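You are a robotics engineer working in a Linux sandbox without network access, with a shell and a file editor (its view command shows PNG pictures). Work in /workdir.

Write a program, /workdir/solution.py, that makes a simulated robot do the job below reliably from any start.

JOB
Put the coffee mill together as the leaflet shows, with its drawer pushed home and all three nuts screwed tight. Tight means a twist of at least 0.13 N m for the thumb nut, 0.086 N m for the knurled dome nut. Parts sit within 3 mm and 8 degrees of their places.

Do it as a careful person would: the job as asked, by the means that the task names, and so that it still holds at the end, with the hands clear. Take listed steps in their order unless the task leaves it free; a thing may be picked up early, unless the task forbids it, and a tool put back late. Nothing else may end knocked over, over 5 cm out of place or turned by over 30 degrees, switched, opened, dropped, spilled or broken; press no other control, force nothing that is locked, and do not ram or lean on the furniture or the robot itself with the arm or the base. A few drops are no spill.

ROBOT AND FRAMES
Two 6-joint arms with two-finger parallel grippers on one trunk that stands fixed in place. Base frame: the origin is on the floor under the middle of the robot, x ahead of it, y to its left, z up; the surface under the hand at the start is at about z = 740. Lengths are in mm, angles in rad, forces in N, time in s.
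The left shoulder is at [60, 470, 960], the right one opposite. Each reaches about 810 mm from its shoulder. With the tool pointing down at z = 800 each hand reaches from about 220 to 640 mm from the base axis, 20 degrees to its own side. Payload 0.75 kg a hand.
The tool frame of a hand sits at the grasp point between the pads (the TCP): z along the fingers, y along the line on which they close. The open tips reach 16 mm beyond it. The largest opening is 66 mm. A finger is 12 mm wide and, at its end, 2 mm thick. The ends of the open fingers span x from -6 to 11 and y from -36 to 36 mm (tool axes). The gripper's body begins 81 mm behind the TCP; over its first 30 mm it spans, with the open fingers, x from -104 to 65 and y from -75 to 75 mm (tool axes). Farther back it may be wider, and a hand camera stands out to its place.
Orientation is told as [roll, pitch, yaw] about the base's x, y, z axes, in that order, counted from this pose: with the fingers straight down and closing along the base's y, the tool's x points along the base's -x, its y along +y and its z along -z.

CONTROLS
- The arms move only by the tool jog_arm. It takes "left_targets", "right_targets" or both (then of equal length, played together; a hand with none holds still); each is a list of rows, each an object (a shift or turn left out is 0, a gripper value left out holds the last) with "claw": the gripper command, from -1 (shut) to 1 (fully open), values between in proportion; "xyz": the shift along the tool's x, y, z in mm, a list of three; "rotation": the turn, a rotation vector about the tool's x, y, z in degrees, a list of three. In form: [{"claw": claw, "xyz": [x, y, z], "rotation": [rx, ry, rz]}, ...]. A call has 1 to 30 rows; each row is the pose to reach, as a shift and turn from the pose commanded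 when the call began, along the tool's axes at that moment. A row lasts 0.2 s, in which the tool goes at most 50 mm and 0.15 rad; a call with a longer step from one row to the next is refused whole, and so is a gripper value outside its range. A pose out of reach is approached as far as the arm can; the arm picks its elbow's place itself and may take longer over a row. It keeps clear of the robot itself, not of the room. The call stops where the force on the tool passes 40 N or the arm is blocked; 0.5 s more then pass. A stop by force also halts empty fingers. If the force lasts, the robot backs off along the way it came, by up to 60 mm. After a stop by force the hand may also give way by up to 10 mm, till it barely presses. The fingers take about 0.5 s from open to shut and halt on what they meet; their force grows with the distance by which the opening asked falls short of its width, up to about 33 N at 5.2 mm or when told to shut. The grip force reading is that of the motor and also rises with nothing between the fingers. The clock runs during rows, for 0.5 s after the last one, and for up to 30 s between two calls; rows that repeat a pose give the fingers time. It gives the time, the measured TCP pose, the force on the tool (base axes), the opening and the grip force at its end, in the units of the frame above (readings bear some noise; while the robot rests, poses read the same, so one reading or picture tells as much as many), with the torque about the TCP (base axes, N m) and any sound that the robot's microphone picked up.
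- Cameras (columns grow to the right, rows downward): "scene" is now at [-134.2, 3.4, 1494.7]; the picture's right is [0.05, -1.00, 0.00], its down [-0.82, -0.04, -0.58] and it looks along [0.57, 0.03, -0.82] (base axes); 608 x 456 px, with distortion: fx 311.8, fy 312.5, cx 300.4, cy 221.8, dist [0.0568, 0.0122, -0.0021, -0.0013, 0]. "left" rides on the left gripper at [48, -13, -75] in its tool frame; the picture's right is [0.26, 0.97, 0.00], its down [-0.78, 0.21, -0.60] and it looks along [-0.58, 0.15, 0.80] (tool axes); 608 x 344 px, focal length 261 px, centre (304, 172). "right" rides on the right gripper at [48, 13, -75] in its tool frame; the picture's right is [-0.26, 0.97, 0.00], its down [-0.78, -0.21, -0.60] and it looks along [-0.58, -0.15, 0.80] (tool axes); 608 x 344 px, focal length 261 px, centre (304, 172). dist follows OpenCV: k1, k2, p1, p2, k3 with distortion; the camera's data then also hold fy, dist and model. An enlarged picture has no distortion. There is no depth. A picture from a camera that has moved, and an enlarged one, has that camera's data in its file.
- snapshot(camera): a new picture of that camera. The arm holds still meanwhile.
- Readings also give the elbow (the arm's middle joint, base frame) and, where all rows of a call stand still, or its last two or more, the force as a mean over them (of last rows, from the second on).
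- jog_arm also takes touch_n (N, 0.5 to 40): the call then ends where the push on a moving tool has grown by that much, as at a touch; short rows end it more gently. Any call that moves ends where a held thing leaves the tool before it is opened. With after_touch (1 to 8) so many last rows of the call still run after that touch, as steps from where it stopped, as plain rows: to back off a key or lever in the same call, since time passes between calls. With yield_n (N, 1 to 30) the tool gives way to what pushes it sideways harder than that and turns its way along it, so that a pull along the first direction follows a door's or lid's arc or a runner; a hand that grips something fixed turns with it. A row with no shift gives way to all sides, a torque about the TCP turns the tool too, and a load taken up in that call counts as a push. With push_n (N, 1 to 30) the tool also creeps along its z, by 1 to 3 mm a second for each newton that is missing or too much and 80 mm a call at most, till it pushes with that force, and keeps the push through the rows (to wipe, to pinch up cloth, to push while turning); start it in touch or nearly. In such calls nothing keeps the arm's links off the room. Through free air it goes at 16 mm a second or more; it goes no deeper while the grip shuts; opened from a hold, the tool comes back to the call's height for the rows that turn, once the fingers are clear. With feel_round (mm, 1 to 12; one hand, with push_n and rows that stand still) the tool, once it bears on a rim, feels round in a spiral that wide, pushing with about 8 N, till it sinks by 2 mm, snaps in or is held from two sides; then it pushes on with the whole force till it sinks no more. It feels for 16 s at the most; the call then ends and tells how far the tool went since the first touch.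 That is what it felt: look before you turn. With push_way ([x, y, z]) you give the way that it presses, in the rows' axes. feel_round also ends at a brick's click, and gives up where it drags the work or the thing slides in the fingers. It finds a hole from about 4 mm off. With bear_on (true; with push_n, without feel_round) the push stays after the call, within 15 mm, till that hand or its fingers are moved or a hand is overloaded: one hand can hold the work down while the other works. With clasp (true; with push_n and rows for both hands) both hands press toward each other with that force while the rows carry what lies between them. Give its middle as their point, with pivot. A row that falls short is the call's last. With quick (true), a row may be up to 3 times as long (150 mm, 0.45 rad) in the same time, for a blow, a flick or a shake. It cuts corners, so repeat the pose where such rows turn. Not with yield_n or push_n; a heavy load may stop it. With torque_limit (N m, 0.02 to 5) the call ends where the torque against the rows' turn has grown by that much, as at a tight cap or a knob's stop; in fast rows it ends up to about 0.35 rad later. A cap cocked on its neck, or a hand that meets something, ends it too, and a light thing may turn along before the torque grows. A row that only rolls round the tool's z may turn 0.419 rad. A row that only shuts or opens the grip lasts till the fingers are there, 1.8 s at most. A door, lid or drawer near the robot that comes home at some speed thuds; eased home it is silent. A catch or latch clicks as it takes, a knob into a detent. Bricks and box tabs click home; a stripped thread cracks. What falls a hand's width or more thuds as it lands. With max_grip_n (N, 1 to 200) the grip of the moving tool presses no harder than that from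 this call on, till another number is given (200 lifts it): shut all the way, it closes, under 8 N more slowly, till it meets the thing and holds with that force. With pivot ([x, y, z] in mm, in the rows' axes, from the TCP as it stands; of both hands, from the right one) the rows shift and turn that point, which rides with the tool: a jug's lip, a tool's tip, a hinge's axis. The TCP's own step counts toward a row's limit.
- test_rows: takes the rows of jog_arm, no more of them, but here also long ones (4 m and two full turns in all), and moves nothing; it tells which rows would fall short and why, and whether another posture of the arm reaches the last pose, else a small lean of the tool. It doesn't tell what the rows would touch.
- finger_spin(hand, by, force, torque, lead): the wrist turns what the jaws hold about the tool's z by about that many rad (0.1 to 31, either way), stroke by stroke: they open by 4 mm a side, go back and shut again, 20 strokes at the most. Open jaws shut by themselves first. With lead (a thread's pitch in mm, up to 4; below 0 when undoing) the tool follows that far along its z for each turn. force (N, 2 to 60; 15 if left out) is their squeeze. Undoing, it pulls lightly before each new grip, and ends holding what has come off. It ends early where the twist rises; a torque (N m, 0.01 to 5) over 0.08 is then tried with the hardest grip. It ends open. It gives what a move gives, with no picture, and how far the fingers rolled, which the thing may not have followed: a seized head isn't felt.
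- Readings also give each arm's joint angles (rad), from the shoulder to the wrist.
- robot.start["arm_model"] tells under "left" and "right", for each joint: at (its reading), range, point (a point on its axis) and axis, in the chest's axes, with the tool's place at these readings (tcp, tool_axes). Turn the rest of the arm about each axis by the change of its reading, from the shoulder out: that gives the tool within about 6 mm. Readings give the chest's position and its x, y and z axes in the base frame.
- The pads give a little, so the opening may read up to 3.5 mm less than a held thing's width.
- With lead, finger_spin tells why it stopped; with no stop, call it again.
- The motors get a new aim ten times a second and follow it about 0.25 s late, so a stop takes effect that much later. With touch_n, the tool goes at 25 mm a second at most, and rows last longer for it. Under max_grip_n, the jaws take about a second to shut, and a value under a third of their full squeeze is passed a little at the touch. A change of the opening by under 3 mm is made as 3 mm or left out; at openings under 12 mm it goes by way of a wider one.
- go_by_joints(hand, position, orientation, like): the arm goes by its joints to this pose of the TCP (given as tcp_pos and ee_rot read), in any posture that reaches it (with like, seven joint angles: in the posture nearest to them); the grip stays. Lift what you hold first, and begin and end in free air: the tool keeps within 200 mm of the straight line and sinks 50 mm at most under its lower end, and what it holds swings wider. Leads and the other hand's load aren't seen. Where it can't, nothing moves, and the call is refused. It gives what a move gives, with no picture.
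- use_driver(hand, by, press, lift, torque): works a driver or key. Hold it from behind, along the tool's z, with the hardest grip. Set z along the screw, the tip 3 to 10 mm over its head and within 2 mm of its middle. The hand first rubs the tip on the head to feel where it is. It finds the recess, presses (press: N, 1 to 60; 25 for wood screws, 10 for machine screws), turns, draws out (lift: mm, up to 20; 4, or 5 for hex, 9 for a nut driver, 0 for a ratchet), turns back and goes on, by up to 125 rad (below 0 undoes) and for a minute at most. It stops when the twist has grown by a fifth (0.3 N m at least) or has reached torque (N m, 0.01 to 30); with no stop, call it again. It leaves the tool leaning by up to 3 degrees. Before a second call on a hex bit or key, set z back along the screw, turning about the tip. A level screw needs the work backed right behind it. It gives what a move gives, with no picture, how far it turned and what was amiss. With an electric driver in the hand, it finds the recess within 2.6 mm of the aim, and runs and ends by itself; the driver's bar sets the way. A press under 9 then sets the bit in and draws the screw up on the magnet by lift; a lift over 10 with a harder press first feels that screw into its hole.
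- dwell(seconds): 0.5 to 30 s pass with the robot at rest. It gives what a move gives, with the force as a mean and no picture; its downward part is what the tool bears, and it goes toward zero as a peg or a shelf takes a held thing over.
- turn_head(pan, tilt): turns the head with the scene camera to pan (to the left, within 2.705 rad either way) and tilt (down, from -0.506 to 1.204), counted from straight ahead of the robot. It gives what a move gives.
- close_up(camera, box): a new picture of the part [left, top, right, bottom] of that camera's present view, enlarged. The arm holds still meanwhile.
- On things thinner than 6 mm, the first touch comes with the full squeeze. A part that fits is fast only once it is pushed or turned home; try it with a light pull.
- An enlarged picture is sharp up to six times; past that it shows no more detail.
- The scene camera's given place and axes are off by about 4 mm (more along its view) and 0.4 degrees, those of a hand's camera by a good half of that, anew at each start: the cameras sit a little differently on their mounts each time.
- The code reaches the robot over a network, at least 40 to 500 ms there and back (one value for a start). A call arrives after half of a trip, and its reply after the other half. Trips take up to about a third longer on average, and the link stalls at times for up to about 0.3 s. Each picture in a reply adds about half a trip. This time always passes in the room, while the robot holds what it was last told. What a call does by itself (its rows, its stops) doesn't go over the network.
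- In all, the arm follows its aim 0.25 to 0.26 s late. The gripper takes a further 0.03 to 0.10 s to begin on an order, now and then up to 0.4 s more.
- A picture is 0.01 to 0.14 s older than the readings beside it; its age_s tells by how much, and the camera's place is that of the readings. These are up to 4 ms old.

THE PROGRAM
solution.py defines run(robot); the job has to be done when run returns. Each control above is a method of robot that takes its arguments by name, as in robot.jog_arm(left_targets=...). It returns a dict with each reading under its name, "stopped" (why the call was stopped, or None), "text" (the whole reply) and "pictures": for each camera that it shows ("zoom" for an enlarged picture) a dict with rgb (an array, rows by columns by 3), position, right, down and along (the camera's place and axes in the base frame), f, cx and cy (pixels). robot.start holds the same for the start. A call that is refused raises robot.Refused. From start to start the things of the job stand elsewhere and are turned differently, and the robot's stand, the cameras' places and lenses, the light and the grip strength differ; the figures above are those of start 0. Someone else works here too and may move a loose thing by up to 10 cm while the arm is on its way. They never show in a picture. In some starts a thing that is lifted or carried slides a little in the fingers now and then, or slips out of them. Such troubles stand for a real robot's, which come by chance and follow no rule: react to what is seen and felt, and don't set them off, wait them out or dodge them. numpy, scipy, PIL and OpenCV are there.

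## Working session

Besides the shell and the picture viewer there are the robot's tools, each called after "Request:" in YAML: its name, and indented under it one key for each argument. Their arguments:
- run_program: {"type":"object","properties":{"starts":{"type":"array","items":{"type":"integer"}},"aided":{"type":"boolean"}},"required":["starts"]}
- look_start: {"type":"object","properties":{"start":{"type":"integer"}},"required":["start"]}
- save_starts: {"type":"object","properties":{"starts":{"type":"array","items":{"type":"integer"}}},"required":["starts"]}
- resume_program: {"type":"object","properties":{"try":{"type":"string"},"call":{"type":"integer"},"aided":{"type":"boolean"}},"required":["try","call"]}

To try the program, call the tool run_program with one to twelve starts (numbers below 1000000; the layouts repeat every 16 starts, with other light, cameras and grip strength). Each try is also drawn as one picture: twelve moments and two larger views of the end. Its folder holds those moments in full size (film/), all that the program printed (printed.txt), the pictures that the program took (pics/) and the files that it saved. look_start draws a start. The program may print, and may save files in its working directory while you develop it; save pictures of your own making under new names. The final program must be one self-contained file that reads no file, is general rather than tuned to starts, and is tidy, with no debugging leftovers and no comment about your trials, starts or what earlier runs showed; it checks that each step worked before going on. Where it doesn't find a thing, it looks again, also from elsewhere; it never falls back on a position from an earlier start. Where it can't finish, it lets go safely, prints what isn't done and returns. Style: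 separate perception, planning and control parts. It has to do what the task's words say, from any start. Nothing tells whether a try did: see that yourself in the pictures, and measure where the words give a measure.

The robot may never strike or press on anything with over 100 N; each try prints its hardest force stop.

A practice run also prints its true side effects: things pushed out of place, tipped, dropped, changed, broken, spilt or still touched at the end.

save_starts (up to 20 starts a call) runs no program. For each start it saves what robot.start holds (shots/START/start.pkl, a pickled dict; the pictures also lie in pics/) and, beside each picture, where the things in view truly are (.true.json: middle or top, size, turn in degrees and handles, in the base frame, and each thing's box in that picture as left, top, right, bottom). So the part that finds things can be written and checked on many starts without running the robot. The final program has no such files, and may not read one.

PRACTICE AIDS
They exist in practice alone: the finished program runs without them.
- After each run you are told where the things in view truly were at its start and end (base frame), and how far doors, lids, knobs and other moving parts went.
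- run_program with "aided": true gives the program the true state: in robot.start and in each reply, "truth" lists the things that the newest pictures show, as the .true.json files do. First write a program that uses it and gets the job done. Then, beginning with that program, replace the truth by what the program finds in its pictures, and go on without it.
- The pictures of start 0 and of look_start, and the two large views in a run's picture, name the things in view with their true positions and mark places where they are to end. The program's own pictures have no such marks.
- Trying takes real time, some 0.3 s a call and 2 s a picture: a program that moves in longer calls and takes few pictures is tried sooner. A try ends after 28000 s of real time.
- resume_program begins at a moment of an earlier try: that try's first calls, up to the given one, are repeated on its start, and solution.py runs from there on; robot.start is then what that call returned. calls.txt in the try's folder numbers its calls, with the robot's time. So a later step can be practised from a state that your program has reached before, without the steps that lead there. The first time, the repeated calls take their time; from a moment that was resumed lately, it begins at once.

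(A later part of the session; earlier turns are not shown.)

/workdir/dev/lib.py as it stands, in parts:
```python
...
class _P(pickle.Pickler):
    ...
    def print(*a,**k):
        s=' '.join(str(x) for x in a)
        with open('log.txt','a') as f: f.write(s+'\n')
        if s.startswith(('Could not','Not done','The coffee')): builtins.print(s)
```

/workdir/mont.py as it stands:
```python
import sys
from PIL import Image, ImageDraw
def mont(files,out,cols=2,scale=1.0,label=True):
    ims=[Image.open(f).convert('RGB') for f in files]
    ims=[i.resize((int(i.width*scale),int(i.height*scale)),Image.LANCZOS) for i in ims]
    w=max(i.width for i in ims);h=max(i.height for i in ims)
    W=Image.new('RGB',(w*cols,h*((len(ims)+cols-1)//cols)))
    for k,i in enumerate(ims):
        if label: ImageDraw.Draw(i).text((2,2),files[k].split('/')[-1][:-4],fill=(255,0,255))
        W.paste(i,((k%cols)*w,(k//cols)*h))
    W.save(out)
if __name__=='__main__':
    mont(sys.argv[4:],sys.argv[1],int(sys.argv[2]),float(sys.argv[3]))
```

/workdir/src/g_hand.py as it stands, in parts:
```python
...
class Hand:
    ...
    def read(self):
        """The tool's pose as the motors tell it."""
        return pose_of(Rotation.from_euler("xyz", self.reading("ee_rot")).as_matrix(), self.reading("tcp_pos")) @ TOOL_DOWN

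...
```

Request:
run_program:
  starts: [73,74,75,76,77,78,79,80,81,82,83,84]
  aided: true

```text
start 73: the program ran to its end; ended at 591 s after 397 calls; force stops 0; side effects: none; picture: runs/054_start73/film.png
truly, at the start (base frame, mm): coffee mill box middle [525.0, -40.0, 791.0], turned 17.0 degrees; mill drawer middle [457.0, 220.0, 769.0], turned 3.0 degrees; ring burr middle [574.0, 216.0, 762.0], turned -49.0 degrees; burr spindle middle [625.0, 133.0, 804.0], turned -86.0 degrees; mill hopper middle [605.0, -255.0, 776.0], turned -90.0 degrees; mill crank middle [464.0, -284.0, 768.0], turned -36.0 degrees; thumb nut middle [536.0, -186.0, 758.0], turned -124.0 degrees; thumb nut middle [478.0, -168.0, 758.0], turned 136.0 degrees; knurled dome nut middle [379.0, -297.0, 750.0], turned -12.0 degrees; hopper board middle [545.0, -255.0, 745.0], turned -90.0 degrees; burr board middle [552.0, 173.0, 752.0], turned -86.0 degrees
truly, at the end (base frame, mm): coffee mill box middle [313.0, -79.0, 791.0], turned 180.0 degrees; mill drawer middle [313.0, -50.0, 769.0], turned 180.0 degrees; ring burr middle [314.0, -79.0, 827.0], turned -60.0 degrees; burr spindle middle [312.0, -78.0, 855.0], turned -91.0 degrees; mill hopper middle [312.0, -78.0, 853.0], turned -135.0 degrees; mill crank middle [275.0, -55.0, 899.0], turned 149.0 degrees; thumb nut middle [365.0, -27.0, 845.0], turned -96.0 degrees; thumb nut middle [261.0, -130.0, 845.0], turned -54.0 degrees; knurled dome nut middle [311.0, -77.0, 913.0], turned 107.0 degrees
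Could not put on the hopper: the hopper has slipped out of the fingers.
The coffee mill is laid together

start 74: the program ran to its end; ended at 531 s after 362 calls; force stops 0; side effects: none; picture: runs/054_start74/film.png
truly, at the start (base frame, mm): coffee mill box middle [500.0, -48.0, 791.0], turned -84.0 degrees; mill drawer middle [572.0, 105.0, 769.0], turned -174.0 degrees; ring burr middle [431.0, 248.0, 759.0], turned -111.0 degrees; burr spindle middle [629.0, 126.0, 804.0], turned -88.0 degrees; mill hopper middle [635.0, -346.0, 776.0], turned 139.0 degrees; mill crank middle [440.0, -290.0, 768.0], turned 94.0 degrees; thumb nut middle [520.0, -195.0, 758.0], turned 90.0 degrees; thumb nut middle [520.0, -255.0, 758.0], turned 90.0 degrees; knurled dome nut middle [460.0, -373.0, 750.0], turned 100.0 degrees; burr board middle [558.0, 168.0, 752.0], turned -88.0 degrees; hopper board middle [545.0, -255.0, 745.0], turned -90.0 degrees
truly, at the end (base frame, mm): coffee mill box middle [295.0, -71.0, 791.0], turned -177.0 degrees; mill drawer middle [295.0, -42.0, 769.0], turned -177.0 degrees; ring burr middle [295.0, -71.0, 827.0], turned -57.0 degrees; burr spindle middle [294.0, -71.0, 855.0], turned -148.0 degrees; mill hopper middle [294.0, -71.0, 853.0], turned 48.0 degrees; mill crank middle [255.0, -51.0, 899.0], turned 152.0 degrees; thumb nut middle [246.0, -125.0, 845.0], turned 131.0 degrees; thumb nut middle [345.0, -17.0, 845.0], turned 153.0 degrees; knurled dome nut middle [292.0, -71.0, 913.0], turned 163.0 degrees
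The coffee mill is laid together

start 75: the program ran to its end; ended at 537 s after 393 calls; force stops 0; side effects: none; picture: runs/054_start75/film.png
truly, at the start (base frame, mm): coffee mill box middle [566.0, 5.0, 791.0], turned 82.0 degrees; mill drawer middle [432.0, 261.0, 769.0], turned -48.0 degrees; ring burr middle [567.0, 301.0, 760.0], turned -86.0 degrees; burr spindle middle [626.0, 151.0, 804.0], turned -91.0 degrees; mill hopper middle [605.0, -205.0, 776.0], turned -90.0 degrees; mill crank middle [408.0, -300.0, 765.0], turned 55.0 degrees; thumb nut middle [534.0, -148.0, 758.0], turned 108.0 degrees; thumb nut middle [600.0, -331.0, 748.0], turned 16.0 degrees; knurled dome nut middle [546.0, -337.0, 750.0], turned 88.0 degrees; burr board middle [557.0, 198.0, 752.0], turned -91.0 degrees; hopper board middle [545.0, -205.0, 745.0], turned -90.0 degrees
truly, at the end (base frame, mm): coffee mill box middle [293.0, -73.0, 791.0], turned -180.0 degrees; mill drawer middle [294.0, -44.0, 769.0], turned -180.0 degrees; ring burr middle [293.0, -73.0, 827.0], turned -119.0 degrees; burr spindle middle [293.0, -72.0, 855.0], turned -134.0 degrees; mill hopper middle [293.0, -72.0, 853.0], turned -135.0 degrees; mill crank middle [281.0, -30.0, 898.0], turned 106.0 degrees; thumb nut middle [241.0, -125.0, 845.0], turned -63.0 degrees; thumb nut middle [345.0, -21.0, 845.0], turned -7.0 degrees; knurled dome nut middle [293.0, -70.0, 913.0], turned -54.0 degrees
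Could not bring the box within reach: the box is not where it was.
Could not put in the drawer: the drawer is not where it was.
The coffee mill is laid together

start 76: the program ran to its end; ended at 640 s after 447 calls; force stops 0; side effects: none; picture: runs/054_start76/film.png
truly, at the start (base frame, mm): coffee mill box middle [493.0, -76.0, 791.0], turned -106.0 degrees; mill drawer middle [521.0, 239.0, 769.0], turned 69.0 degrees; ring burr middle [630.0, 223.0, 762.0], turned 157.0 degrees; burr spindle middle [641.0, 93.0, 804.0], turned -90.0 degrees; mill hopper middle [620.0, -355.0, 776.0], turned 3.0 degrees; mill crank middle [460.0, -306.0, 768.0], turned -90.0 degrees; thumb nut middle [480.0, -231.0, 758.0], turned -88.0 degrees; thumb nut middle [527.0, -236.0, 758.0], turned 116.0 degrees; knurled dome nut middle [377.0, -333.0, 750.0], turned 105.0 degrees; hopper board middle [545.0, -305.0, 745.0], turned -90.0 degrees; burr board middle [571.0, 138.0, 752.0], turned -90.0 degrees
truly, at the end (base frame, mm): coffee mill box middle [296.0, -77.0, 791.0], turned -179.0 degrees; mill drawer middle [295.0, -48.0, 769.0], turned -179.0 degrees; ring burr middle [296.0, -76.0, 827.0], turned 121.0 degrees; burr spindle middle [296.0, -76.0, 855.0], turned -135.0 degrees; mill hopper middle [296.0, -76.0, 853.0], turned -133.0 degrees; mill crank middle [284.0, -34.0, 899.0], turned 105.0 degrees; thumb nut middle [245.0, -130.0, 845.0], turned -53.0 degrees; thumb nut middle [347.0, -24.0, 845.0], turned 145.0 degrees; knurled dome nut middle [296.0, -75.0, 913.0], turned -140.0 degrees
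Could not put in the spindle: the box is not where it was.
The coffee mill is laid together

start 77: the program ran to its end; ended at 560 s after 407 calls; force stops 0; side effects: none; picture: runs/054_start77/film.png
truly, at the start (base frame, mm): coffee mill box middle [439.0, 14.0, 791.0], turned -64.0 degrees; mill drawer middle [590.0, 280.0, 769.0], turned 63.0 degrees; ring burr middle [446.0, 158.0, 762.0], turned 74.0 degrees; burr spindle middle [615.0, 180.0, 804.0], turned -90.0 degrees; mill hopper middle [605.0, -205.0, 776.0], turned -90.0 degrees; mill crank middle [390.0, -278.0, 764.0], turned -1.0 degrees; thumb nut middle [460.0, -139.0, 758.0], turned -5.0 degrees; thumb nut middle [520.0, -205.0, 758.0], turned 90.0 degrees; knurled dome nut middle [475.0, -255.0, 760.0], turned 70.0 degrees; burr board middle [545.0, 225.0, 752.0], turned -90.0 degrees; hopper board middle [545.0, -205.0, 745.0], turned -90.0 degrees
truly, at the end (base frame, mm): coffee mill box middle [305.0, -83.0, 791.0], turned -176.0 degrees; mill drawer middle [302.0, -55.0, 769.0], turned -176.0 degrees; ring burr middle [305.0, -84.0, 827.0], turned -56.0 degrees; burr spindle middle [305.0, -82.0, 855.0], turned -131.0 degrees; mill hopper middle [305.0, -82.0, 853.0], turned -131.0 degrees; mill crank middle [291.0, -41.0, 899.0], turned 109.0 degrees; thumb nut middle [257.0, -139.0, 845.0], turned 164.0 degrees; thumb nut middle [354.0, -28.0, 845.0], turned 132.0 degrees; knurled dome nut middle [305.0, -81.0, 913.0], turned -139.0 degrees
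The coffee mill is laid together

start 78: the program ran to its end; ended at 576 s after 394 calls; force stops 0; side effects: none; picture: runs/054_start78/film.png
truly, at the start (base frame, mm): coffee mill box middle [480.0, 1.0, 791.0], turned 100.0 degrees; mill drawer middle [493.0, 314.0, 769.0], turned -112.0 degrees; ring burr middle [623.0, 293.0, 762.0], turned 159.0 degrees; burr spindle middle [620.0, 186.0, 804.0], turned -82.0 degrees; mill hopper middle [605.0, -205.0, 776.0], turned -90.0 degrees; mill crank middle [561.0, -326.0, 758.0], turned 179.0 degrees; thumb nut middle [432.0, -131.0, 758.0], turned 68.0 degrees; thumb nut middle [512.0, -189.0, 758.0], turned 23.0 degrees; knurled dome nut middle [414.0, -312.0, 750.0], turned -75.0 degrees; hopper board middle [545.0, -205.0, 745.0], turned -90.0 degrees; burr board middle [544.0, 220.0, 752.0], turned -82.0 degrees
truly, at the end (base frame, mm): coffee mill box middle [296.0, -73.0, 791.0], turned -179.0 degrees; mill drawer middle [295.0, -43.0, 769.0], turned -179.0 degrees; ring burr middle [296.0, -73.0, 827.0], turned 61.0 degrees; burr spindle middle [295.0, -72.0, 855.0], turned -119.0 degrees; mill hopper middle [295.0, -73.0, 853.0], turned -133.0 degrees; mill crank middle [273.0, -36.0, 899.0], turned 121.0 degrees; thumb nut middle [245.0, -126.0, 845.0], turned 174.0 degrees; thumb nut middle [347.0, -19.0, 845.0], turned 53.0 degrees; knurled dome nut middle [295.0, -72.0, 913.0], turned 15.0 degrees
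Could not put on the hopper: the hopper has slipped out of the fingers.
The coffee mill is laid together

start 79: the program ran to its end; ended at 487 s after 363 calls; force stops 0; side effects: none; picture: runs/054_start79/film.png
truly, at the start (base frame, mm): coffee mill box middle [521.0, -46.0, 791.0], turned -81.0 degrees; mill drawer middle [498.0, 248.0, 769.0], turned 162.0 degrees; ring burr middle [405.0, 142.0, 758.0], turned 163.0 degrees; burr spindle middle [611.0, 117.0, 804.0], turned -95.0 degrees; mill hopper middle [605.0, -255.0, 776.0], turned -90.0 degrees; mill crank middle [460.0, -256.0, 768.0], turned -90.0 degrees; thumb nut middle [525.0, -167.0, 758.0], turned 162.0 degrees; thumb nut middle [533.0, -216.0, 758.0], turned 41.0 degrees; knurled dome nut middle [485.0, -381.0, 750.0], turned 93.0 degrees; hopper board middle [545.0, -255.0, 745.0], turned -90.0 degrees; burr board middle [545.0, 168.0, 752.0], turned -95.0 degrees
truly, at the end (base frame, mm): coffee mill box middle [296.0, -69.0, 791.0], turned -173.0 degrees; mill drawer middle [293.0, -41.0, 769.0], turned -173.0 degrees; ring burr middle [297.0, -70.0, 827.0], turned -113.0 degrees; burr spindle middle [296.0, -69.0, 855.0], turned -113.0 degrees; mill hopper middle [296.0, -69.0, 853.0], turned -128.0 degrees; mill crank middle [270.0, -35.0, 899.0], turned 127.0 degrees; thumb nut middle [251.0, -127.0, 845.0], turned -1.0 degrees; thumb nut middle [342.0, -12.0, 845.0], turned 81.0 degrees; knurled dome nut middle [295.0, -68.0, 913.0], turned 114.0 degrees
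The coffee mill is laid together

start 80: the program ran to its end; ended at 560 s after 380 calls; force stops 0; side effects: none; picture: runs/054_start80/film.png
truly, at the start (base frame, mm): coffee mill box middle [440.0, 120.0, 791.0], turned -164.0 degrees; mill drawer middle [534.0, 431.0, 768.0], turned 68.0 degrees; ring burr middle [410.0, 258.0, 759.0], turned 86.0 degrees; burr spindle middle [613.0, 280.0, 804.0], turned -93.0 degrees; mill hopper middle [613.0, -136.0, 776.0], turned 80.0 degrees; mill crank middle [460.0, -106.0, 768.0], turned -90.0 degrees; thumb nut middle [428.0, -28.0, 758.0], turned -35.0 degrees; thumb nut middle [525.0, -39.0, 758.0], turned -108.0 degrees; knurled dome nut middle [492.0, -208.0, 760.0], turned 148.0 degrees; hopper board middle [545.0, -105.0, 745.0], turned -90.0 degrees; burr board middle [545.0, 328.0, 752.0], turned -93.0 degrees
truly, at the end (base frame, mm): coffee mill box middle [306.0, -78.0, 791.0], turned -180.0 degrees; mill drawer middle [306.0, -49.0, 769.0], turned 180.0 degrees; ring burr middle [306.0, -79.0, 827.0], turned -60.0 degrees; burr spindle middle [305.0, -78.0, 855.0], turned -174.0 degrees; mill hopper middle [306.0, -77.0, 853.0], turned -135.0 degrees; mill crank middle [280.0, -42.0, 899.0], turned 126.0 degrees; thumb nut middle [254.0, -130.0, 845.0], turned 157.0 degrees; thumb nut middle [358.0, -26.0, 845.0], turned -20.0 degrees; knurled dome nut middle [305.0, -76.0, 913.0], turned 83.0 degrees; burr board middle [545.0, 328.0, 752.0], turned -93.0 degrees
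The coffee mill is laid together

start 81: the program ran to its end; ended at 615 s after 407 calls; force stops 0; side effects: none; picture: runs/054_start81/film.png
truly, at the start (base frame, mm): coffee mill box middle [585.0, 14.0, 791.0], turned 80.0 degrees; mill drawer middle [500.0, 296.0, 769.0], turned 143.0 degrees; ring burr middle [492.0, 176.0, 762.0], turned -5.0 degrees; burr spindle middle [667.0, 184.0, 804.0], turned -90.0 degrees; mill hopper middle [655.0, -205.0, 776.0], turned -90.0 degrees; mill crank middle [423.0, -264.0, 758.0], turned 24.0 degrees; thumb nut middle [553.0, -165.0, 758.0], turned -104.0 degrees; thumb nut middle [494.0, -156.0, 758.0], turned 69.0 degrees; knurled dome nut middle [576.0, -355.0, 750.0], turned -166.0 degrees; hopper board middle [595.0, -205.0, 745.0], turned -90.0 degrees; burr board middle [597.0, 229.0, 752.0], turned -90.0 degrees
truly, at the end (base frame, mm): coffee mill box middle [294.0, -73.0, 791.0], turned 177.0 degrees; mill drawer middle [296.0, -44.0, 769.0], turned 177.0 degrees; ring burr middle [295.0, -73.0, 827.0], turned -123.0 degrees; burr spindle middle [294.0, -73.0, 855.0], turned -95.0 degrees; mill hopper middle [294.0, -73.0, 853.0], turned -138.0 degrees; mill crank middle [259.0, -47.0, 899.0], turned 146.0 degrees; thumb nut middle [349.0, -24.0, 845.0], turned -62.0 degrees; thumb nut middle [240.0, -122.0, 845.0], turned -55.0 degrees; knurled dome nut middle [293.0, -71.0, 913.0], turned 86.0 degrees
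The coffee mill is laid together

start 82: the program ran to its end; ended at 723 s after 447 calls; force stops 0; side effects: none; picture: runs/054_start82/film.png
truly, at the start (base frame, mm): coffee mill box middle [460.0, 105.0, 791.0], turned 0.0 degrees; mill drawer middle [437.0, 384.0, 769.0], turned 115.0 degrees; ring burr middle [507.0, 274.0, 762.0], turned 12.0 degrees; burr spindle middle [614.0, 284.0, 804.0], turned -94.0 degrees; mill hopper middle [605.0, -105.0, 776.0], turned -90.0 degrees; mill crank middle [383.0, -143.0, 758.0], turned 39.0 degrees; thumb nut middle [468.0, -72.0, 758.0], turned 45.0 degrees; thumb nut middle [520.0, -105.0, 758.0], turned 90.0 degrees; knurled dome nut middle [436.0, -226.0, 750.0], turned 101.0 degrees; burr board middle [548.0, 334.0, 752.0], turned -94.0 degrees; hopper board middle [545.0, -105.0, 745.0], turned -90.0 degrees
truly, at the end (base frame, mm): coffee mill box middle [306.0, -29.0, 791.0], turned -176.0 degrees; mill drawer middle [303.0, 0.0, 769.0], turned -176.0 degrees; ring burr middle [307.0, -29.0, 827.0], turned -116.0 degrees; burr spindle middle [306.0, -28.0, 855.0], turned -132.0 degrees; mill hopper middle [305.0, -28.0, 853.0], turned 49.0 degrees; mill crank middle [291.0, 14.0, 899.0], turned 108.0 degrees; thumb nut middle [258.0, -84.0, 845.0], turned -140.0 degrees; thumb nut middle [354.0, 27.0, 845.0], turned 76.0 degrees; knurled dome nut middle [305.0, -26.0, 913.0], turned 122.0 degrees; burr board middle [548.0, 334.0, 752.0], turned -94.0 degrees
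Could not put on the second thumb nut: the thumb nut is not where it was.
The coffee mill is laid together

start 83: the program ran to its end; ended at 640 s after 473 calls; force stops 0; side effects: none; picture: runs/054_start83/film.png
truly, at the start (base frame, mm): coffee mill box middle [525.0, 70.0, 791.0], turned -107.0 degrees; mill drawer middle [575.0, 379.0, 768.0], turned -166.0 degrees; ring burr middle [483.0, 277.0, 762.0], turned 82.0 degrees; burr spindle middle [627.0, 228.0, 804.0], turned -91.0 degrees; mill hopper middle [605.0, -155.0, 776.0], turned -90.0 degrees; mill crank middle [451.0, -287.0, 764.0], turned 133.0 degrees; thumb nut middle [567.0, -283.0, 748.0], turned -25.0 degrees; thumb nut middle [492.0, -134.0, 758.0], turned 150.0 degrees; knurled dome nut middle [473.0, -180.0, 760.0], turned 147.0 degrees; hopper board middle [545.0, -155.0, 745.0], turned -90.0 degrees
truly, at the end (base frame, mm): coffee mill box middle [310.0, -75.0, 791.0], turned -179.0 degrees; mill drawer middle [310.0, -46.0, 769.0], turned -179.0 degrees; ring burr middle [310.0, -75.0, 827.0], turned -59.0 degrees; burr spindle middle [309.0, -74.0, 855.0], turned -163.0 degrees; mill hopper middle [309.0, -75.0, 853.0], turned -134.0 degrees; mill crank middle [277.0, -45.0, 899.0], turned 138.0 degrees; thumb nut middle [361.0, -22.0, 845.0], turned -50.0 degrees; thumb nut middle [259.0, -128.0, 845.0], turned 151.0 degrees; knurled dome nut middle [308.0, -74.0, 913.0], turned 28.0 degrees
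The coffee mill is laid together

start 84: the program ran to its end; ended at 597 s after 388 calls; force stops 0; side effects: none; picture: runs/054_start84/film.png
truly, at the start (base frame, mm): coffee mill box middle [525.0, 17.0, 791.0], turned -79.0 degrees; mill drawer middle [474.0, 335.0, 767.0], turned -109.0 degrees; ring burr middle [447.0, 147.0, 762.0], turned 16.0 degrees; burr spindle middle [620.0, 181.0, 804.0], turned -89.0 degrees; mill hopper middle [621.0, -198.0, 776.0], turned -89.0 degrees; mill crank middle [433.0, -246.0, 768.0], turned -46.0 degrees; thumb nut middle [442.0, -136.0, 758.0], turned -4.0 degrees; thumb nut middle [533.0, -209.0, 758.0], turned -153.0 degrees; knurled dome nut middle [445.0, -335.0, 750.0], turned -177.0 degrees; burr board middle [549.0, 224.0, 752.0], turned -89.0 degrees; hopper board middle [561.0, -199.0, 745.0], turned -89.0 degrees
truly, at the end (base frame, mm): coffee mill box middle [296.0, -81.0, 791.0], turned -180.0 degrees; mill drawer middle [295.0, -52.0, 769.0], turned -180.0 degrees; ring burr middle [296.0, -81.0, 827.0], turned -119.0 degrees; burr spindle middle [295.0, -80.0, 855.0], turned -119.0 degrees; mill hopper middle [295.0, -80.0, 853.0], turned -135.0 degrees; mill crank middle [273.0, -42.0, 899.0], turned 121.0 degrees; thumb nut middle [245.0, -133.0, 845.0], turned 131.0 degrees; thumb nut middle [348.0, -28.0, 845.0], turned -123.0 degrees; knurled dome nut middle [295.0, -79.0, 913.0], turned -132.0 degrees
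The coffee mill is laid together
```

```bash
cd /workdir; for s in $(seq 73 84); do echo "== $s"; grep "SLID\|BLOCKED\|TWIST\|CHECK crank\|Could\|STOP\|PUT\|SOUND" runs/054_start$s/log.txt | cut -c1-150; done; grep -h "^SECOND" runs/054*/log.txt | awk '{k=$3" "$2; v[k]=v[k]" "$4} END{for(k in v) print k, v[k]}' | sort
```

```text
== 73
  BLOCKED drawer (1.2374538636258536, 85.4955968097019)
SLIDE 30 8.8 30
  SLID [  0.03   0.63 -31.03   0.88   0.99  -0.4 ] 0.09209307672998003 177 0.5699571753608198 143
Could not put on the hopper: the hopper has slipped out of the fingers.
TWIST -22
  CHECK crank [ 0.09  0.24  0.86  1.08 -0.64 21.22] 0.48
== 74
  SLID [  0.02  -4.49   4.98 -13.76   0.16   0.04] 0.23395995562151845 430 0.5082640279444598 488
SLIDE 36 8.8 30
  SLID [  0.78  -1.04 -38.66   1.04   0.33   1.11] 0.06858303252623192 169 0.5262993104332743 126
TWIST -12
  CHECK crank [ 0.35  0.22  0.64  1.32 -0.55 10.69] 0.57
== 75
  STOP 27 jog_arm stopped in row 4 (right hand): the held thing left the tool; the commanded pose is now the measured one
Could not bring the box within reach: the box is not where it was.
Could not put in the drawer: the drawer is not where it was.
SLIDE 40 8.7 30
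  SLID [  0.51   0.09 -40.64   0.33   0.15   0.67] 0.10195181743908863 187 0.5891496095408065 130
  BLOCKED spindle 14.0
TWIST 12
  CHECK crank [  0.16  -0.02   0.2    0.32  -0.87 -12.31] 0.65
== 76
PUT drawer [330. 240. 740.] 0 0 10.672729445348432
SLIDE 43 8.8 36
  SLID [ -0.06   0.38 -44.09   0.22   0.89  -1.11] 0.0662547607912284 164 0.48744057105711946 126
  BLOCKED spindle 24.0
  BLOCKED spindle 24.0
  BLOCKED spindle 24.0
Could not put in the spindle: the box is not where it was.
TWIST 22
  CHECK crank [  0.21   0.18   0.5    0.18  -0.02 -22.67] 0.64
== 77
PUT drawer [290.  90. 740.] 90 0 10.846760233174365
SLIDE 46 7.0 25
  SLID [  0.62   0.19 -47.52   1.15   0.45  -0.33] 0.09577083804139447 163 0.5837086338386878 118
  BLOCKED spindle 14.0
TWIST 35
  CHECK crank [  0.16  -0.1   -0.28  -0.34   0.15 -34.85] 0.61
== 78
  BLOCKED drawer (1.4152836679641507, 84.79628037519771)
SLIDE 20 9.1 25
  SLID [  0.29  -0.21 -21.1    0.65   0.28  -1.59] 0.16774612184705598 171 0.6037955321782262 166
  STOP 172 jog_arm stopped in row 5 (right hand): the held thing left the tool; the commanded pose is now the measured one
Could not put on the hopper: the hopper has slipped out of the fingers.
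PUT crank [ 309. -310.  740.] 75 0 12.108419681849028
TWIST -35
  CHECK crank [ 0.03 -0.48 -0.21 -0.27 -0.07 35.65] 0.59
== 79
SLIDE 30 9.0 30
  SLID [  0.45  -0.06 -31.24   0.58   0.43  -0.34] 0.08553508608703524 174 0.5970796447312754 138
TWIST -22
  CHECK crank [-0.23  0.41  0.83 -0.56  0.34 22.28] 0.59
== 80
SLIDE 36 9.2 24
  SLID [  0.47   0.24 -38.33   1.97   1.42   1.35] 0.08667132079402905 180 0.47173401983910856 138
  BLOCKED crank 11.4
TWIST -12
  CHECK crank [ 0.42  0.18  0.41  0.14  0.14 12.91] 0.64
== 81
  BLOCKED ring 11.3
  BLOCKED ring 11.3
  BLOCKED ring 11.3
SLIDE 40 9.1 30
  SLID [  0.39   0.35 -41.91   1.32   1.53   0.5 ] 0.06415619610790625 189 0.6556125379002947 132
  BLOCKED thumb nut 5.8
TWIST 12
  CHECK crank [  0.37  -0.09   0.31   0.38   0.21 -12.31] 0.53
== 82
SLIDE 43 9.0 19
  SLID [  0.36   0.34 -44.07   0.5    0.48   0.74] 0.11469589051170032 186 0.5343912860862744 135
  BLOCKED spindle 14.0
  BLOCKED spindle 14.0
  SLID [ 2.81 -4.32  0.79 -3.15 -2.1   0.39] 0.4370162809694027 183 0.5229839776765985 183
Could not put on the second thumb nut: the thumb nut is not where it was.
  BLOCKED thumb nut 5.8
TWIST 22
  CHECK crank [ -0.3   -0.33  -0.08   0.12   0.1  -21.68] 0.65
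== 83
SLIDE 46 6.4 25
  SLID [ -2.66   5.96 -43.81   8.3    3.71   0.91] 0.14066926383881653 49 0.5792494625468989 65
  BLOCKED spindle 24.0
  BLOCKED spindle 14.0
  BLOCKED spindle 14.0
  BLOCKED spindle 14.0
  BLOCKED spindle 14.0
TWIST 35
  CHECK crank [  0.17   0.27   0.8   -0.11  -2.15 -42.04] 0.58
== 84
SLIDE 20 9.0 25
  SLID [  0.04   0.25 -22.04   1.66   0.79  -0.09] 0.14318141039753102 187 0.6012750563915417 160
TWIST -35
  CHECK crank [-0.04 -0.43  0.12  0.13  0.28 36.23] 0.63
crank absent  0.11 0.13 0.22 0.18 0.19 0.11 0.11 0.21 0.12 0.22 0.11 0.2
crank present  0.61 0.64 0.68 0.66 0.66 0.62 0.59 0.68 0.64 0.69 0.67 0.67
dome_nut absent  0.35 0.31 0.37 0.36 0.37 0.35 0.4 0.36 0.37 0.41 0.34 0.34
dome_nut present  0.72 0.79 0.76 0.74 0.67 0.76 0.65 0.71 0.74 0.7 0.72 0.77
hopper absent  0.11 0.13 0.11 0.11 0.1 0.1 0.12 0.12 0.09 0.11 0.11 0.11
hopper present  0.63 0.73 0.72 0.72 0.61 0.71 0.61 0.72 0.68 0.68 0.68 0.76
ring absent  0.49 0.53 0.52 0.5 0.49 0.5 0.49 0.52 0.49 0.5 0.49 0.54
ring present  0.57 0.73 0.73 0.68 0.57 0.64 0.56 0.64 0.61 0.6 0.59 0.73
spindle absent  0.1 0.1 0.1 0.1 0.1 0.14 0.12 0.12 0.11 0.13 0.1 0.15
spindle present  0.53 0.56 0.61 0.57 0.51 0.56 0.54 0.51 0.57 0.56 0.55 0.58
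thumb_nut absent  0.25 0.18 0.28 0.21 0.32 0.2 0.22 0.21 0.28 0.19 0.27 0.2 0.21 0.19 0.23 0.23 0.23 0.23 0.22 0.21 0.21 0.21 0.24 0.19
thumb_nut present  0.56 0.61 0.68 0.7 0.7 0.73 0.65 0.66 0.55 0.61 0.61 0.67 0.57 0.63 0.7 0.67 0.63 0.68 0.62 0.66 0.66 0.65 0.72 0.7
```

```bash
cd /workdir && grep -h "^SECOND" runs/054*/log.txt | grep "ring\|dome\|thumb_nut 0.[23][5-9]" | sort -k3,3 -k2,2 | cut -c1-100; sed -n '/SLIDE/,/DONE put in the spindle/p' runs/054_start76/log.txt | cut -c1-140 | head -120
```

```text
SECOND absent dome_nut 0.31 84 [ 4.85  4.11 -1.85  0.32  1.77  0.06]
SECOND absent dome_nut 0.34 83 [ 4.66  3.44 -1.72 -0.02  0.93 -0.06]
SECOND absent dome_nut 0.34 83 [ 5.14  3.66 -1.67  0.01  1.71  0.12]
SECOND absent dome_nut 0.35 82 [ 4.89  3.44 -1.62 -0.6   0.48  0.03]
SECOND absent dome_nut 0.35 83 [ 4.76  3.8  -1.71 -0.77  2.32  0.09]
SECOND absent dome_nut 0.36 83 [ 4.45  3.36 -1.44  0.08  1.4  -0.15]
SECOND absent dome_nut 0.36 83 [ 5.09  4.01 -1.89  0.17  0.76 -0.08]
SECOND absent dome_nut 0.37 83 [ 4.4   3.5  -1.49  0.14  1.44  0.05]
SECOND absent dome_nut 0.37 84 [ 3.89  3.57 -1.57  0.55  0.95  0.13]
SECOND absent dome_nut 0.37 84 [ 4.29  3.99 -1.76 -0.26  2.54  0.11]
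SECOND absent dome_nut 0.4 82 [ 5.31  3.49 -1.8   0.68  1.27 -0.09]
SECOND absent dome_nut 0.41 80 [ 5.28  5.38 -2.54 -0.36  1.86 -0.03]
SECOND present dome_nut 0.65 83 [ 0.39 -0.08  0.73 -0.28  0.18  0.4 ]
SECOND present dome_nut 0.67 82 [ 0.02 -0.02  0.72 -0.5   0.48  0.11]
SECOND present dome_nut 0.7 78 [ 0.13 -0.4   0.14  0.06  0.13 -0.15]
SECOND present dome_nut 0.71 83 [ 0.42  0.1   0.46 -0.12  0.66 -0.16]
SECOND present dome_nut 0.72 82 [ 0.44  0.09  1.06 -0.96  0.2  -0.42]
SECOND present dome_nut 0.72 82 [ 0.65 -0.17  0.77 -0.9   0.72 -0.15]
SECOND present dome_nut 0.74 83 [ 0.03 -0.42  0.06 -0.39  0.27 -0.03]
SECOND present dome_nut 0.74 83 [ 0.69 -0.04  0.94 -0.32  0.7   0.12]
SECOND present dome_nut 0.76 82 [ 0.2  -0.44 -0.07  0.29  0.6   0.02]
SECOND present dome_nut 0.76 82 [ 0.31 -0.11  0.44 -0.34  0.31 -0.26]
SECOND present dome_nut 0.77 84 [ 0.19 -0.48  0.19  0.17  0.41 -0.15]
SECOND present dome_nut 0.79 83 [ 0.58  0.32  0.17 -0.46  0.85 -0.03]
SECOND absent ring 0.49 118 [ 3.46  4.3  -1.   -1.42  0.53  0.03]
SECOND absent ring 0.49 118 [ 3.66  3.68 -1.39 -1.09  0.08  0.14]
SECOND absent ring 0.49 118 [ 3.69  3.75 -1.02 -1.44  0.32  0.21]
SECOND absent ring 0.49 119 [ 3.17  4.74 -0.76 -1.78  0.93 -0.08]
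SECOND absent ring 0.49 120 [ 3.24  3.92 -0.94 -1.48  0.67  0.11]
SECOND absent ring 0.5 118 [ 3.34  4.55 -0.87 -1.25  0.65 -0.1 ]
SECOND absent ring 0.5 119 [ 3.78  3.92 -0.92 -1.31  0.55  0.22]
SECOND absent ring 0.5 120 [ 3.53  4.42 -1.05 -1.5   0.46  0.28]
SECOND absent ring 0.52 118 [ 3.37  4.48 -0.75 -2.    1.09  0.07]
SECOND absent ring 0.52 120 [ 3.33  4.57 -0.47 -1.68  0.73  0.14]
SECOND absent ring 0.53 119 [ 3.76  4.12 -1.23 -1.12  0.54  0.24]
SECOND absent ring 0.54 121 [ 3.28  4.07 -0.61 -1.82  1.06  0.14]
SECOND present ring 0.56 136 [ 0.11  0.3   0.83 -0.22  0.23  0.2 ]
SECOND present ring 0.57 138 [ 0.48  0.2   1.07  0.    0.15 -0.3 ]
SECOND present ring 0.57 138 [-0.26  0.6   1.36 -0.53  0.65  0.11]
SECOND present ring 0.59 139 [-0.27  0.26  1.08  0.    0.5   0.44]
SECOND present ring 0.6 137 [-0.38  0.43  1.21  0.3   0.37 -0.15]
SECOND present ring 0.61 140 [-0.26  0.43  1.31 -0.21  0.57  0.1 ]
SECOND present ring 0.64 137 [ 0.45  0.82  1.16 -0.22  0.43 -0.05]
SECOND present ring 0.64 139 [ 0.19  0.9   1.03 -0.56  0.3   0.03]
SECOND present ring 0.68 139 [-0.5   0.09  1.02  0.07  0.24 -0.27]
SECOND present ring 0.73 137 [-0.01  0.2   0.95  0.23 -0.    0.18]
SECOND present ring 0.73 138 [ 0.06  0.37  0.88 -0.03  0.27  0.22]
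SECOND present ring 0.73 139 [ 0.12  0.08  0.9   0.26  0.09 -0.24]
SECOND absent thumb_nut 0.25 84 [ 2.21  3.44 -1.4  -1.26  1.67  0.15]
SECOND absent thumb_nut 0.27 84 [ 2.46  4.31 -1.19 -1.04  0.63 -0.03]
SECOND absent thumb_nut 0.28 78 [ 1.13  2.36 -6.72  0.65 -0.03  0.14]
SECOND absent thumb_nut 0.28 82 [ 2.86  3.39 -1.29 -1.11  1.07 -0.07]
SLIDE 43 8.8 36
  [54] spindle 0.07 n164 [ 0.1 -0.3 -0.3 -0.   0.   0.2]
  SLID [ -0.06   0.38 -44.09   0.22   0.89  -1.11] 0.0662547607912284 164 0.48744057105711946 126
  [55] spindle 0.46 n124 [ 0.5 -0.1 -0.4  0.1  0.1 -1. ]
  [56] box 0.75 n33 [-5.5  9.8 -1.4  0.3  0.1  0.3]
  feed 32.0 [ 1.3 31.9] [  4.9 -14.6  -2. ]
  [57] spindle 0.51 n186 [ 0.2 -0.3 -0.1  0.1  0.2 -4.1]
  [58] box 0.40 n91 [-0.6  0.1  1.  -0.1 -0.2 -0. ]
  feed 28.2 [ 1.2 24.7] [ 0.9 -0.6  2.1]
  feed 24.7 [ 1.1 23.6] [-3.7 12.5  0.2]
  feed 24.7 [ 0.5 23.7] [-3.3 12.1 -2. ]
  feed 21.2 [ 3.  23.5] [ 2.5 -5.2  4.5]
  feed 23.5 [ 1.2 23.6] [  3.5 -12.6  -3.1]
  feed 21.1 [ 0.9 23.6] [  4.1 -13.1  -0.8]
  feed 21.1 [ 1.7 23.6] [  3.9 -12.8   1.2]
  feed 23.6 [ 0.4 23.8] [  3.7 -10.7   0.6]
  feed 21.3 [ 0.8 23.7] [  3.9 -12.    1.8]
  feed 21.2 [ 0.5 23.6] [  3.5 -12.    2.1]
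  feed 21.1 [ 0.9 23.7] [1.3 2.7 5.5]
  feed 21.2 [ 1.9 23.5] [-2.  10.6  3.7]
  BLOCKED spindle 24.0
  feed 28.7 [ 2.3 30. ] [  3.2 -11.8  -2.6]
  [59] spindle 0.54 n185 [ 1.7 -2.5  0.4 -1.6 -1.3 -3. ]
  [60] box 0.37 n96 [ 0.2 -0.2 -0.2 -0.  -0.1 -0.1]
  feed 28.1 [ 0.6 24.5] [-3.5 12.4 -0.8]
  feed 22.0 [ 1.4 24. ] [-2.9 10.3  1.7]
  feed 21.5 [ 3.  23.9] [-0.6  5.3  2.6]
  feed 23.9 [ 0.9 24. ] [-2.9 11.3  1. ]
  feed 21.5 [ 2.8 23.9] [ 1.4 -3.9  5. ]
  feed 23.9 [ 2.6 23.8] [ 2.7 -5.   6.9]
  feed 23.8 [ 1.3 23.6] [0.6 0.4 4.7]
  feed 23.6 [ 1.3 23.6] [ 3.2 -8.3  5.9]
  feed 23.6 [ 1.2 23.6] [ 1.9 -4.8  6.7]
  BLOCKED spindle 24.0
  feed 28.6 [ 1.1 29.4] [  2.8 -13.9  -1.9]
  [61] spindle 0.56 n185 [ 0.  -3.6  0.8 -2.7 -0.7 -3. ]
  [62] box 0.37 n101 [ 0.7 -0.1 -0.4 -0.  -0.1  0.3]
  feed 28.1 [ 1.7 25. ] [-3.6 12.4 -1.9]
  feed 25.0 [ 1.2 24.9] [-3.7 14.4 -2. ]
  feed 24.9 [ 0.2 25.1] [-2.5  7.4 -1. ]
  feed 22.6 [ 1.9 25.4] [ 1.4 -2.6  2.2]
  feed 25.4 [ 1.5 25. ] [-1.8  6.   0.8]
  feed 25.0 [ 1.4 25. ] [ 1.  -0.1  2.3]
  feed 22.5 [ 1.6 24.9] [ 2.3 -7.9  4.7]
  feed 24.9 [ 1.9 24.8] [ 0.8 -3.8  4. ]
  feed 24.8 [ 1.9 24.7] [  3.1 -12.1   5.3]
  feed 24.7 [ 1.8 24.8] [  4.  -10.9   5.4]
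  feed 24.8 [ 1.5 24.8] [ 2.  -7.2  4.8]
  feed 24.8 [ 0.6 24.7] [ 1.  -1.3  3.8]
  BLOCKED spindle 24.0
  feed 31.3 [ 2.3 31.9] [ 1.  -4.1 -5. ]
  [63] spindle 0.59 n186 [ 1.7 -2.4  0.4 -1.6 -1.3 -0.1]
  [64] box 0.35 n116 [ 0.7 -0.1 -0.6 -0.1 -0.1 -0.4]
Could not put in the spindle: the box is not where it was.
  TROUBLE call 206 box [296, -77, 791] y-179.0 t0; drawer [295, -48, 769] y-179.0 t0; burr [297, -76, 827] y121.0 t0; spindle [298, -63, 906
== SAVED trouble206 call 206
  [65] box 0.66 n403 [  4.5 -12.3  -1.5  -0.1  -0.   -0.9]
  [66] spindle 0.58 n183 [ 1.4 -2.1 -0.2 -1.3 -0.8  1.1]
  [67] spindle 0.55 n125 [ 0.3 -0.4 -0.7  0.1 -0.   0.7]
  [68] box 0.71 n75 [-4.7 -1.5  1.9 -0.4  0.1  0.1]
  feed 32.0 [ 0.2 32.3] [ 0.8 -0.8  3. ]
  [69] spindle 0.55 n185 [-0.1  0.5  0.5  0.3  0.   0.9]
  [70] box 0.70 n121 [-0.9 -0.2  0.3 -0.2  0.5 -0.3]
  feed 30.0 [ 0.3 29.1] [-0.3 -1.9  2.6]
  feed 26.6 [ 0.7 26.6] [-0.4  0.4  2.7]
  feed 24.1 [ 0.9 23.4] [-0.7  2.7  1.2]
  feed 20.9 [ 0.8 20. ] [-1.3  4.5  0.6]
  feed 20.0 [ 0.8 19.8] [-1.5  5.   0.8]
  [71] spindle 0.53 n186 [-0.  -0.1  0.1 -0.3 -0.1  0.5]
  [72] box 0.67 n152 [-0.5  0.6  0.  -0.   0.1  0. ]
  feed 17.4 [ 1.7 19.2] [1.  0.5 1.4]
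  feed 16.7 [ 1.4 14.2] [ 1.2 -0.2  0.2]
  feed 14.7 [ 0.3 13.8] [-0.3 -0.1  2.3]
  feed 11.3 [ 0.8 12.8] [0.  0.6 1.7]
  feed 10.3 [1.1 9.4] [-1.3  2.9  1.4]
  [73] spindle 0.54 n177 [ 0.3 -0.6  0.2 -0.7 -0.3  0.7]
  [74] box 0.63 n210 [-0.4 -0.1  0.4 -0.   0.1  0. ]
  seen [1.  1.1] [-1.6 -2.5  3.3]
  [75] box 0.61 n141 [ 0.8  0.  -0.3  0.1 -0.   0. ]
  [76] spindle 0.51 n88 [ 0.6 -0.7  0.  -0.5 -0.8  0. ]
  CHECK spindle [-0.55  0.68  0.03  0.55  0.77  0.03] 0.51
  [77] box 0.70 n313 [ 3.1  1.1  1.1  0.1 -0.1  0.6]
  [78] box 0.63 n245 [ 0.2 -1.2 -0.9 -0.3  0.1  0.3]
  [79] spindle 0.57 n105 [ 0.2 -0.4  0.  -0.  -0.1 -0.1]
SECOND present spindle 0.57 105 [-0.22  0.43  0.01  0.04  0.05 -0.12]
DONE put in the spindle t=364
```

```bash
cd /workdir && python3 - <<'E'
import glob,re,collections
import numpy as np
S=[]
for f in glob.glob('runs/047*/log.txt')+glob.glob('runs/05*/log.txt')+glob.glob('runs/037*/log.txt'):
    L=open(f).read().split('\n')
    for i,a in enumerate(L):
        m=re.match(r'\s+\[(\d+)\] box (\d\.\d+) n(\d+) \[(.*)\]',a)
        if m:
            nxt=next((x for x in L[i:] if x.startswith('DONE')),'')
            S.append((float(m[2]),int(m[3]),f.split('/')[1],m[1],m[4],nxt[:30]))
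a=np.array([s[:2] for s in S]); print(len(S),np.percentile(a[:,0],[0,.5,1,2,5,25,50]),np.percentile(a[:,1],[0,.5,1,2,5,25,50]))
for s in sorted(S)[:32]: print(s)
print()
for s in sorted(S,key=lambda s:s[1])[:22]: print(s)
E
```

```text
2258 [0.      0.42285 0.46    0.48    0.51    0.57    0.63   ] [  0.    24.    26.57  31.    43.   164.   263.  ]
(0.0, 0, '050_start66', '20', ' 7.7  0.3 -1.7  0.5 -0.6  1.9', 'DONE put on the hopper t=213')
(0.0, 10, '050_start66', '15', ' 1.9  5.6  1.3  0.5 -0.6  1.9', 'DONE put on the hopper t=213')
(0.13, 277, '054_start75', '8', '-7.4 -9.3 -2.6 -0.3  0.3  4.1', 'DONE bring the box within reac')
(0.31, 428, '054_start75', '9', ' 4.6  0.4  2.4  0.1  0.1 -0.4', 'DONE bring the box within reac')
(0.35, 116, '054_start76', '64', ' 0.7 -0.1 -0.6 -0.1 -0.1 -0.4', 'DONE put in the spindle t=364')
(0.37, 96, '054_start76', '60', ' 0.2 -0.2 -0.2 -0.  -0.1 -0.1', 'DONE put in the spindle t=364')
(0.37, 101, '054_start76', '62', ' 0.7 -0.1 -0.4 -0.  -0.1  0.3', 'DONE put in the spindle t=364')
(0.4, 39, '037_start18', '55', ' 0.7 -1.1 -0.  -0.2  0.1 -0.3', 'DONE put on the hopper t=241')
(0.4, 91, '054_start76', '58', '-0.6  0.1  1.  -0.1 -0.2 -0. ', 'DONE put in the spindle t=364')
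(0.41, 70, '051_start70', '13', '-3.3  3.8  0.   0.   0.  -1.4', 'DONE put on the hopper t=117')
(0.42, 43, '037_start16', '55', '-1.   0.   0.4  0.  -0.2  0.4', 'DONE put on the hopper t=292')
(0.42, 387, '054_start74', '20', ' 0.1  0.5  1.6 -0.4 -0.3  0.3', 'DONE put in the drawer t=124')
(0.43, 42, '054_start83', '83', '-3.2 -0.5  0.  -0.2  0.3 -1. ', 'DONE put on the hopper t=422')
(0.43, 48, '050_start71', '15', ' 0.5 -0.1  0.3  0.   0.   0.1', 'DONE put on the hopper t=152')
(0.45, 42, '051_start65', '18', '-0.9  1.8  0.5  0.   0.  -0.4', 'DONE put on the hopper t=154')
(0.45, 54, '051_start71', '18', ' 0.  -1.7 -0.8  0.   0.1  0.4', 'DONE put on the hopper t=175')
(0.45, 359, '054_start74', '18', ' 1.5 -0.8 -1.2  0.5  0.1  1.4', 'DONE put in the drawer t=124')
(0.45, 372, '037_start23', '148', '-1.1 -1.7 -0.7 -0.5 -0.4  0.2', 'DONE turn the crank as the lea')
(0.45, 392, '037_start20', '145', ' 1.3 -0.2 -0.5 -0.  -0.6  0.4', 'DONE turn the crank as the lea')
(0.45, 394, '037_start20', '146', ' 1.1 -0.  -0.2  0.  -0.6  0.4', 'DONE turn the crank as the lea')
(0.46, 53, '054_start82', '77', ' 0.9  0.7 -0.   0.1 -0.2  0.4', 'DONE put on the hopper t=424')
(0.46, 102, '037_start16', '91', '-0.2  0.2 -0.9  0.   0.2 -0.5', 'DONE put on the second thumb n')
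(0.46, 283, '054_start79', '93', '-3.6  2.6  0.5  0.5  0.4  0.4', 'DONE put on the first thumb nu')
(0.46, 364, '037_start21', '148', ' 1.9 -2.2 -4.4 -0.1  0.  -0.6', 'DONE turn the crank as the lea')
(0.46, 375, '037_start16', '146', '-5.7 -4.9  9.  -0.1 -0.4  0.1', 'DONE turn the crank as the lea')
(0.46, 387, '037_start31', '149', '-0.8 -0.7 -0.6 -0.1 -0.4  0.4', 'DONE turn the crank as the lea')
(0.46, 390, '037_start31', '150', '-0.7 -0.6 -0.6 -0.  -0.4  0.3', 'DONE turn the crank as the lea')
(0.47, 252, '037_start16', '140', ' 0.1  0.3  0.3  0.  -0.1  0. ', 'DONE tighten the dome nut t=13')
(0.47, 260, '037_start26', '123', '-0.2 -0.5  0.6  0.  -0.  -0.1', 'DONE put on the crank t=985')
(0.47, 368, '037_start21', '147', ' 2.4 -2.4 -5.3 -0.1  0.  -0.7', 'DONE turn the crank as the lea')
(0.47, 370, '037_start26', '137', '-14.5   3.7  -7.4   1.1   0.7  -0.4', 'DONE tighten the dome nut t=13')
(0.47, 371, '037_start16', '130', '-3.2 -0.4 -3.6  0.4  0.2  1.9', 'DONE tighten the dome nut t=13')

(0.0, 0, '050_start66', '20', ' 7.7  0.3 -1.7  0.5 -0.6  1.9', 'DONE put on the hopper t=213')
(0.0, 10, '050_start66', '15', ' 1.9  5.6  1.3  0.5 -0.6  1.9', 'DONE put on the hopper t=213')
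(0.67, 21, '037_start22', '95', ' 0.   0.2 -0.4  0.1 -0.1 -0. ', 'DONE put on the second thumb n')
(0.59, 22, '037_start19', '95', '-0.3 -0.3 -0.2 -0.1 -0.1  0. ', 'DONE put on the second thumb n')
(0.69, 23, '054_start74', '115', '-0.   0.1 -0.5  0.   0.  -0.1', 'DONE put on the second thumb n')
(0.71, 23, '054_start84', '113', '-0.3 -0.3 -0.2 -0.1 -0.1  0. ', 'DONE put on the second thumb n')
(0.55, 23, '037_start29', '103', ' 0.4  0.4  0.1 -0.  -0.   0.2', 'DONE put on the second thumb n')
(0.54, 23, '037_start29', '105', ' 0.5 -0.3 -0.2 -0.  -0.1  0.3', 'DONE put on the second thumb n')
(0.71, 24, '054_start74', '113', '-0.2  0.   0.1 -0.1  0.1  0. ', 'DONE put on the second thumb n')
(0.69, 24, '054_start76', '129', '-0.1  0.1 -0.1 -0.1 -0.   0. ', 'DONE put on the second thumb n')
(0.68, 24, '054_start78', '122', ' 0.1 -0.1 -0.3  0.   0.   0.1', 'DONE put on the second thumb n')
(0.62, 24, '037_start19', '93', ' 0.7 -0.1  0.2 -0.  -0.   0.5', 'DONE put on the second thumb n')
(0.71, 24, '037_start22', '93', ' 0.6 -0.1 -0.1 -0.1 -0.   0.1', 'DONE put on the second thumb n')
(0.73, 24, '037_start22', '99', ' 0.2 -0.3  0.1 -0.1 -0.  -0. ', 'DONE put on the second thumb n')
(0.51, 24, '037_start26', '98', ' 0.  -0.  -0.2 -0.2  0.   0.1', 'DONE put on the second thumb n')
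(0.61, 24, '037_start31', '93', ' 0.3 -0.2  0.2 -0.1 -0.1  0.2', 'DONE put on the second thumb n')
(0.73, 25, '054_start81', '126', ' 0.2 -0.   0.5  0.   0.2 -0.2', 'DONE put on the second thumb n')
(0.73, 25, '037_start18', '93', '-0.   0.1  0.1 -0.   0.1  0.2', 'DONE put on the second thumb n')
(0.73, 25, '037_start24', '95', '0.1 0.7 0.1 0.  0.1 0.1', 'DONE put on the second thumb n')
(0.62, 26, '054_start75', '123', '-0.3  0.1 -0.4 -0.1  0.  -0.8', 'DONE put on the second thumb n')
(0.69, 26, '037_start30', '93', ' 0.1  0.1  0.2 -0.  -0.   0.1', 'DONE put on the second thumb n')
(0.57, 26, '037_start26', '100', ' 0.4  0.   0.3 -0.1 -0.   0.2', 'DONE put on the second thumb n')
```

```bash
cd /workdir && grep -H "Could not" runs/0{35,36,37,42,43,44,45,46,47,48,49,50,51,53,54}*/printed.txt 2>/dev/null | sed 's/.*printed.txt://' | sort | uniq -c | sort -rn | head -50; python3 mont.py pics/m.png 3 0.7 runs/053_start74/film/0[1-5]*.png runs/053_start74/pics/038_zoom.png; ls runs/053_start74/film
```

```text
     18 Could not take: toppled.
     13 Could not put in the spindle: the spindle has slipped out of the fingers.
     12 Could not take: no hand can take the crank.
     10 Could not put on the dome nut: the dome nut is not where it was.
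      8 Could not put in the drawer: the drawer is not where it was.
      7 Could not put on the second thumb nut: the thumb nut is not where it was.
      7 Could not put in the drawer: no hand can take the drawer.
      5 Could not tighten the first thumb nut: the thumb nut does not come tight.
      5 Could not put on the second thumb nut: no hand can take the thumb nut.
      5 Could not put on the second thumb nut: it has slipped.
      5 Could not put on the hopper: the hopper has slipped out of the fingers.
      5 Could not put on the hopper: the box is not where it was.
      5 Could not put on the hopper: it has slipped.
      5 Could not put on the first thumb nut: there is no room to put the thumb nut down.
      4 Could not put on the second thumb nut: the thumb nut has slipped out of the fingers.
      4 Could not put on the dome nut: the box is not where it was.
      4 Could not put on the crank: the crank is not where it was.
      4 Could not put on the crank: it has slipped.
      4 Could not put in the ring burr: it has slipped.
      4 Could not bring the box within reach: the box is not where it was.
      3 Could not take: the crank is not where it was.
      3 Could not put on the first thumb nut: the thumb nut is not where it was.
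      3 Could not put on the first thumb nut: the thumb nut has slipped out of the fingers.
      3 Could not put on the dome nut: no dome nut is in sight.
      3 Could not put in the spindle: the spindle is not where it was.
      3 Could not put in the spindle: no hand can take the spindle.
      2 Could not turn over: the thumb nut is not where it was
      2 Could not turn over: the thumb nut has slipped out of the fingers
      2 Could not topple: the crank is not where it was.
      2 Could not put on the first thumb nut: no hand can take the thumb nut.
      2 Could not put on the dome nut: it has slipped.
      2 Could not put on the crank: the crank is not between the fingers.
      2 Could not put in the ring burr: the ring has slipped out of the fingers.
      2 Could not put in the drawer: the box is not where it was.
      1 Could not topple: the crank has slipped out of the fingers.
      1 Could not take: the crank has slipped out of the fingers.
      1 Could not see that the drawer is still home: the drawer does not go home.
      1 Could not put on the second thumb nut: the thumb nut is not seen in its place.
      1 Could not put on the first thumb nut: it has slipped.
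      1 Could not put on the dome nut: the dome nut has slipped out of the fingers.
      1 Could not put on the crank: the crank is not seen in its place.
      1 Could not put on the crank: the crank has slipped out of the fingers.
      1 Could not put on the crank: no hand can take the crank.
      1 Could not put on the crank: no crank is in sight.
      1 Could not put in the spindle: the spindle is not seen in its place.
      1 Could not put in the spindle: the spindle is not between the fingers.
      1 Could not put in the spindle: the spindle does not go in.
      1 Could not put in the spindle: the box is not where it was.
      1 Could not put in the ring burr: the ring does not go in.
      1 Could not put in the drawer: the drawer is not between the fingers.
00_0s.png
01_50s.png
02_106s.png
03_156s.png
04_218s.png
05_341s.png
06_470s.png
07_713s.png
08_841s.png
09_992s.png
10_1222s.png
11_1376s.png
```

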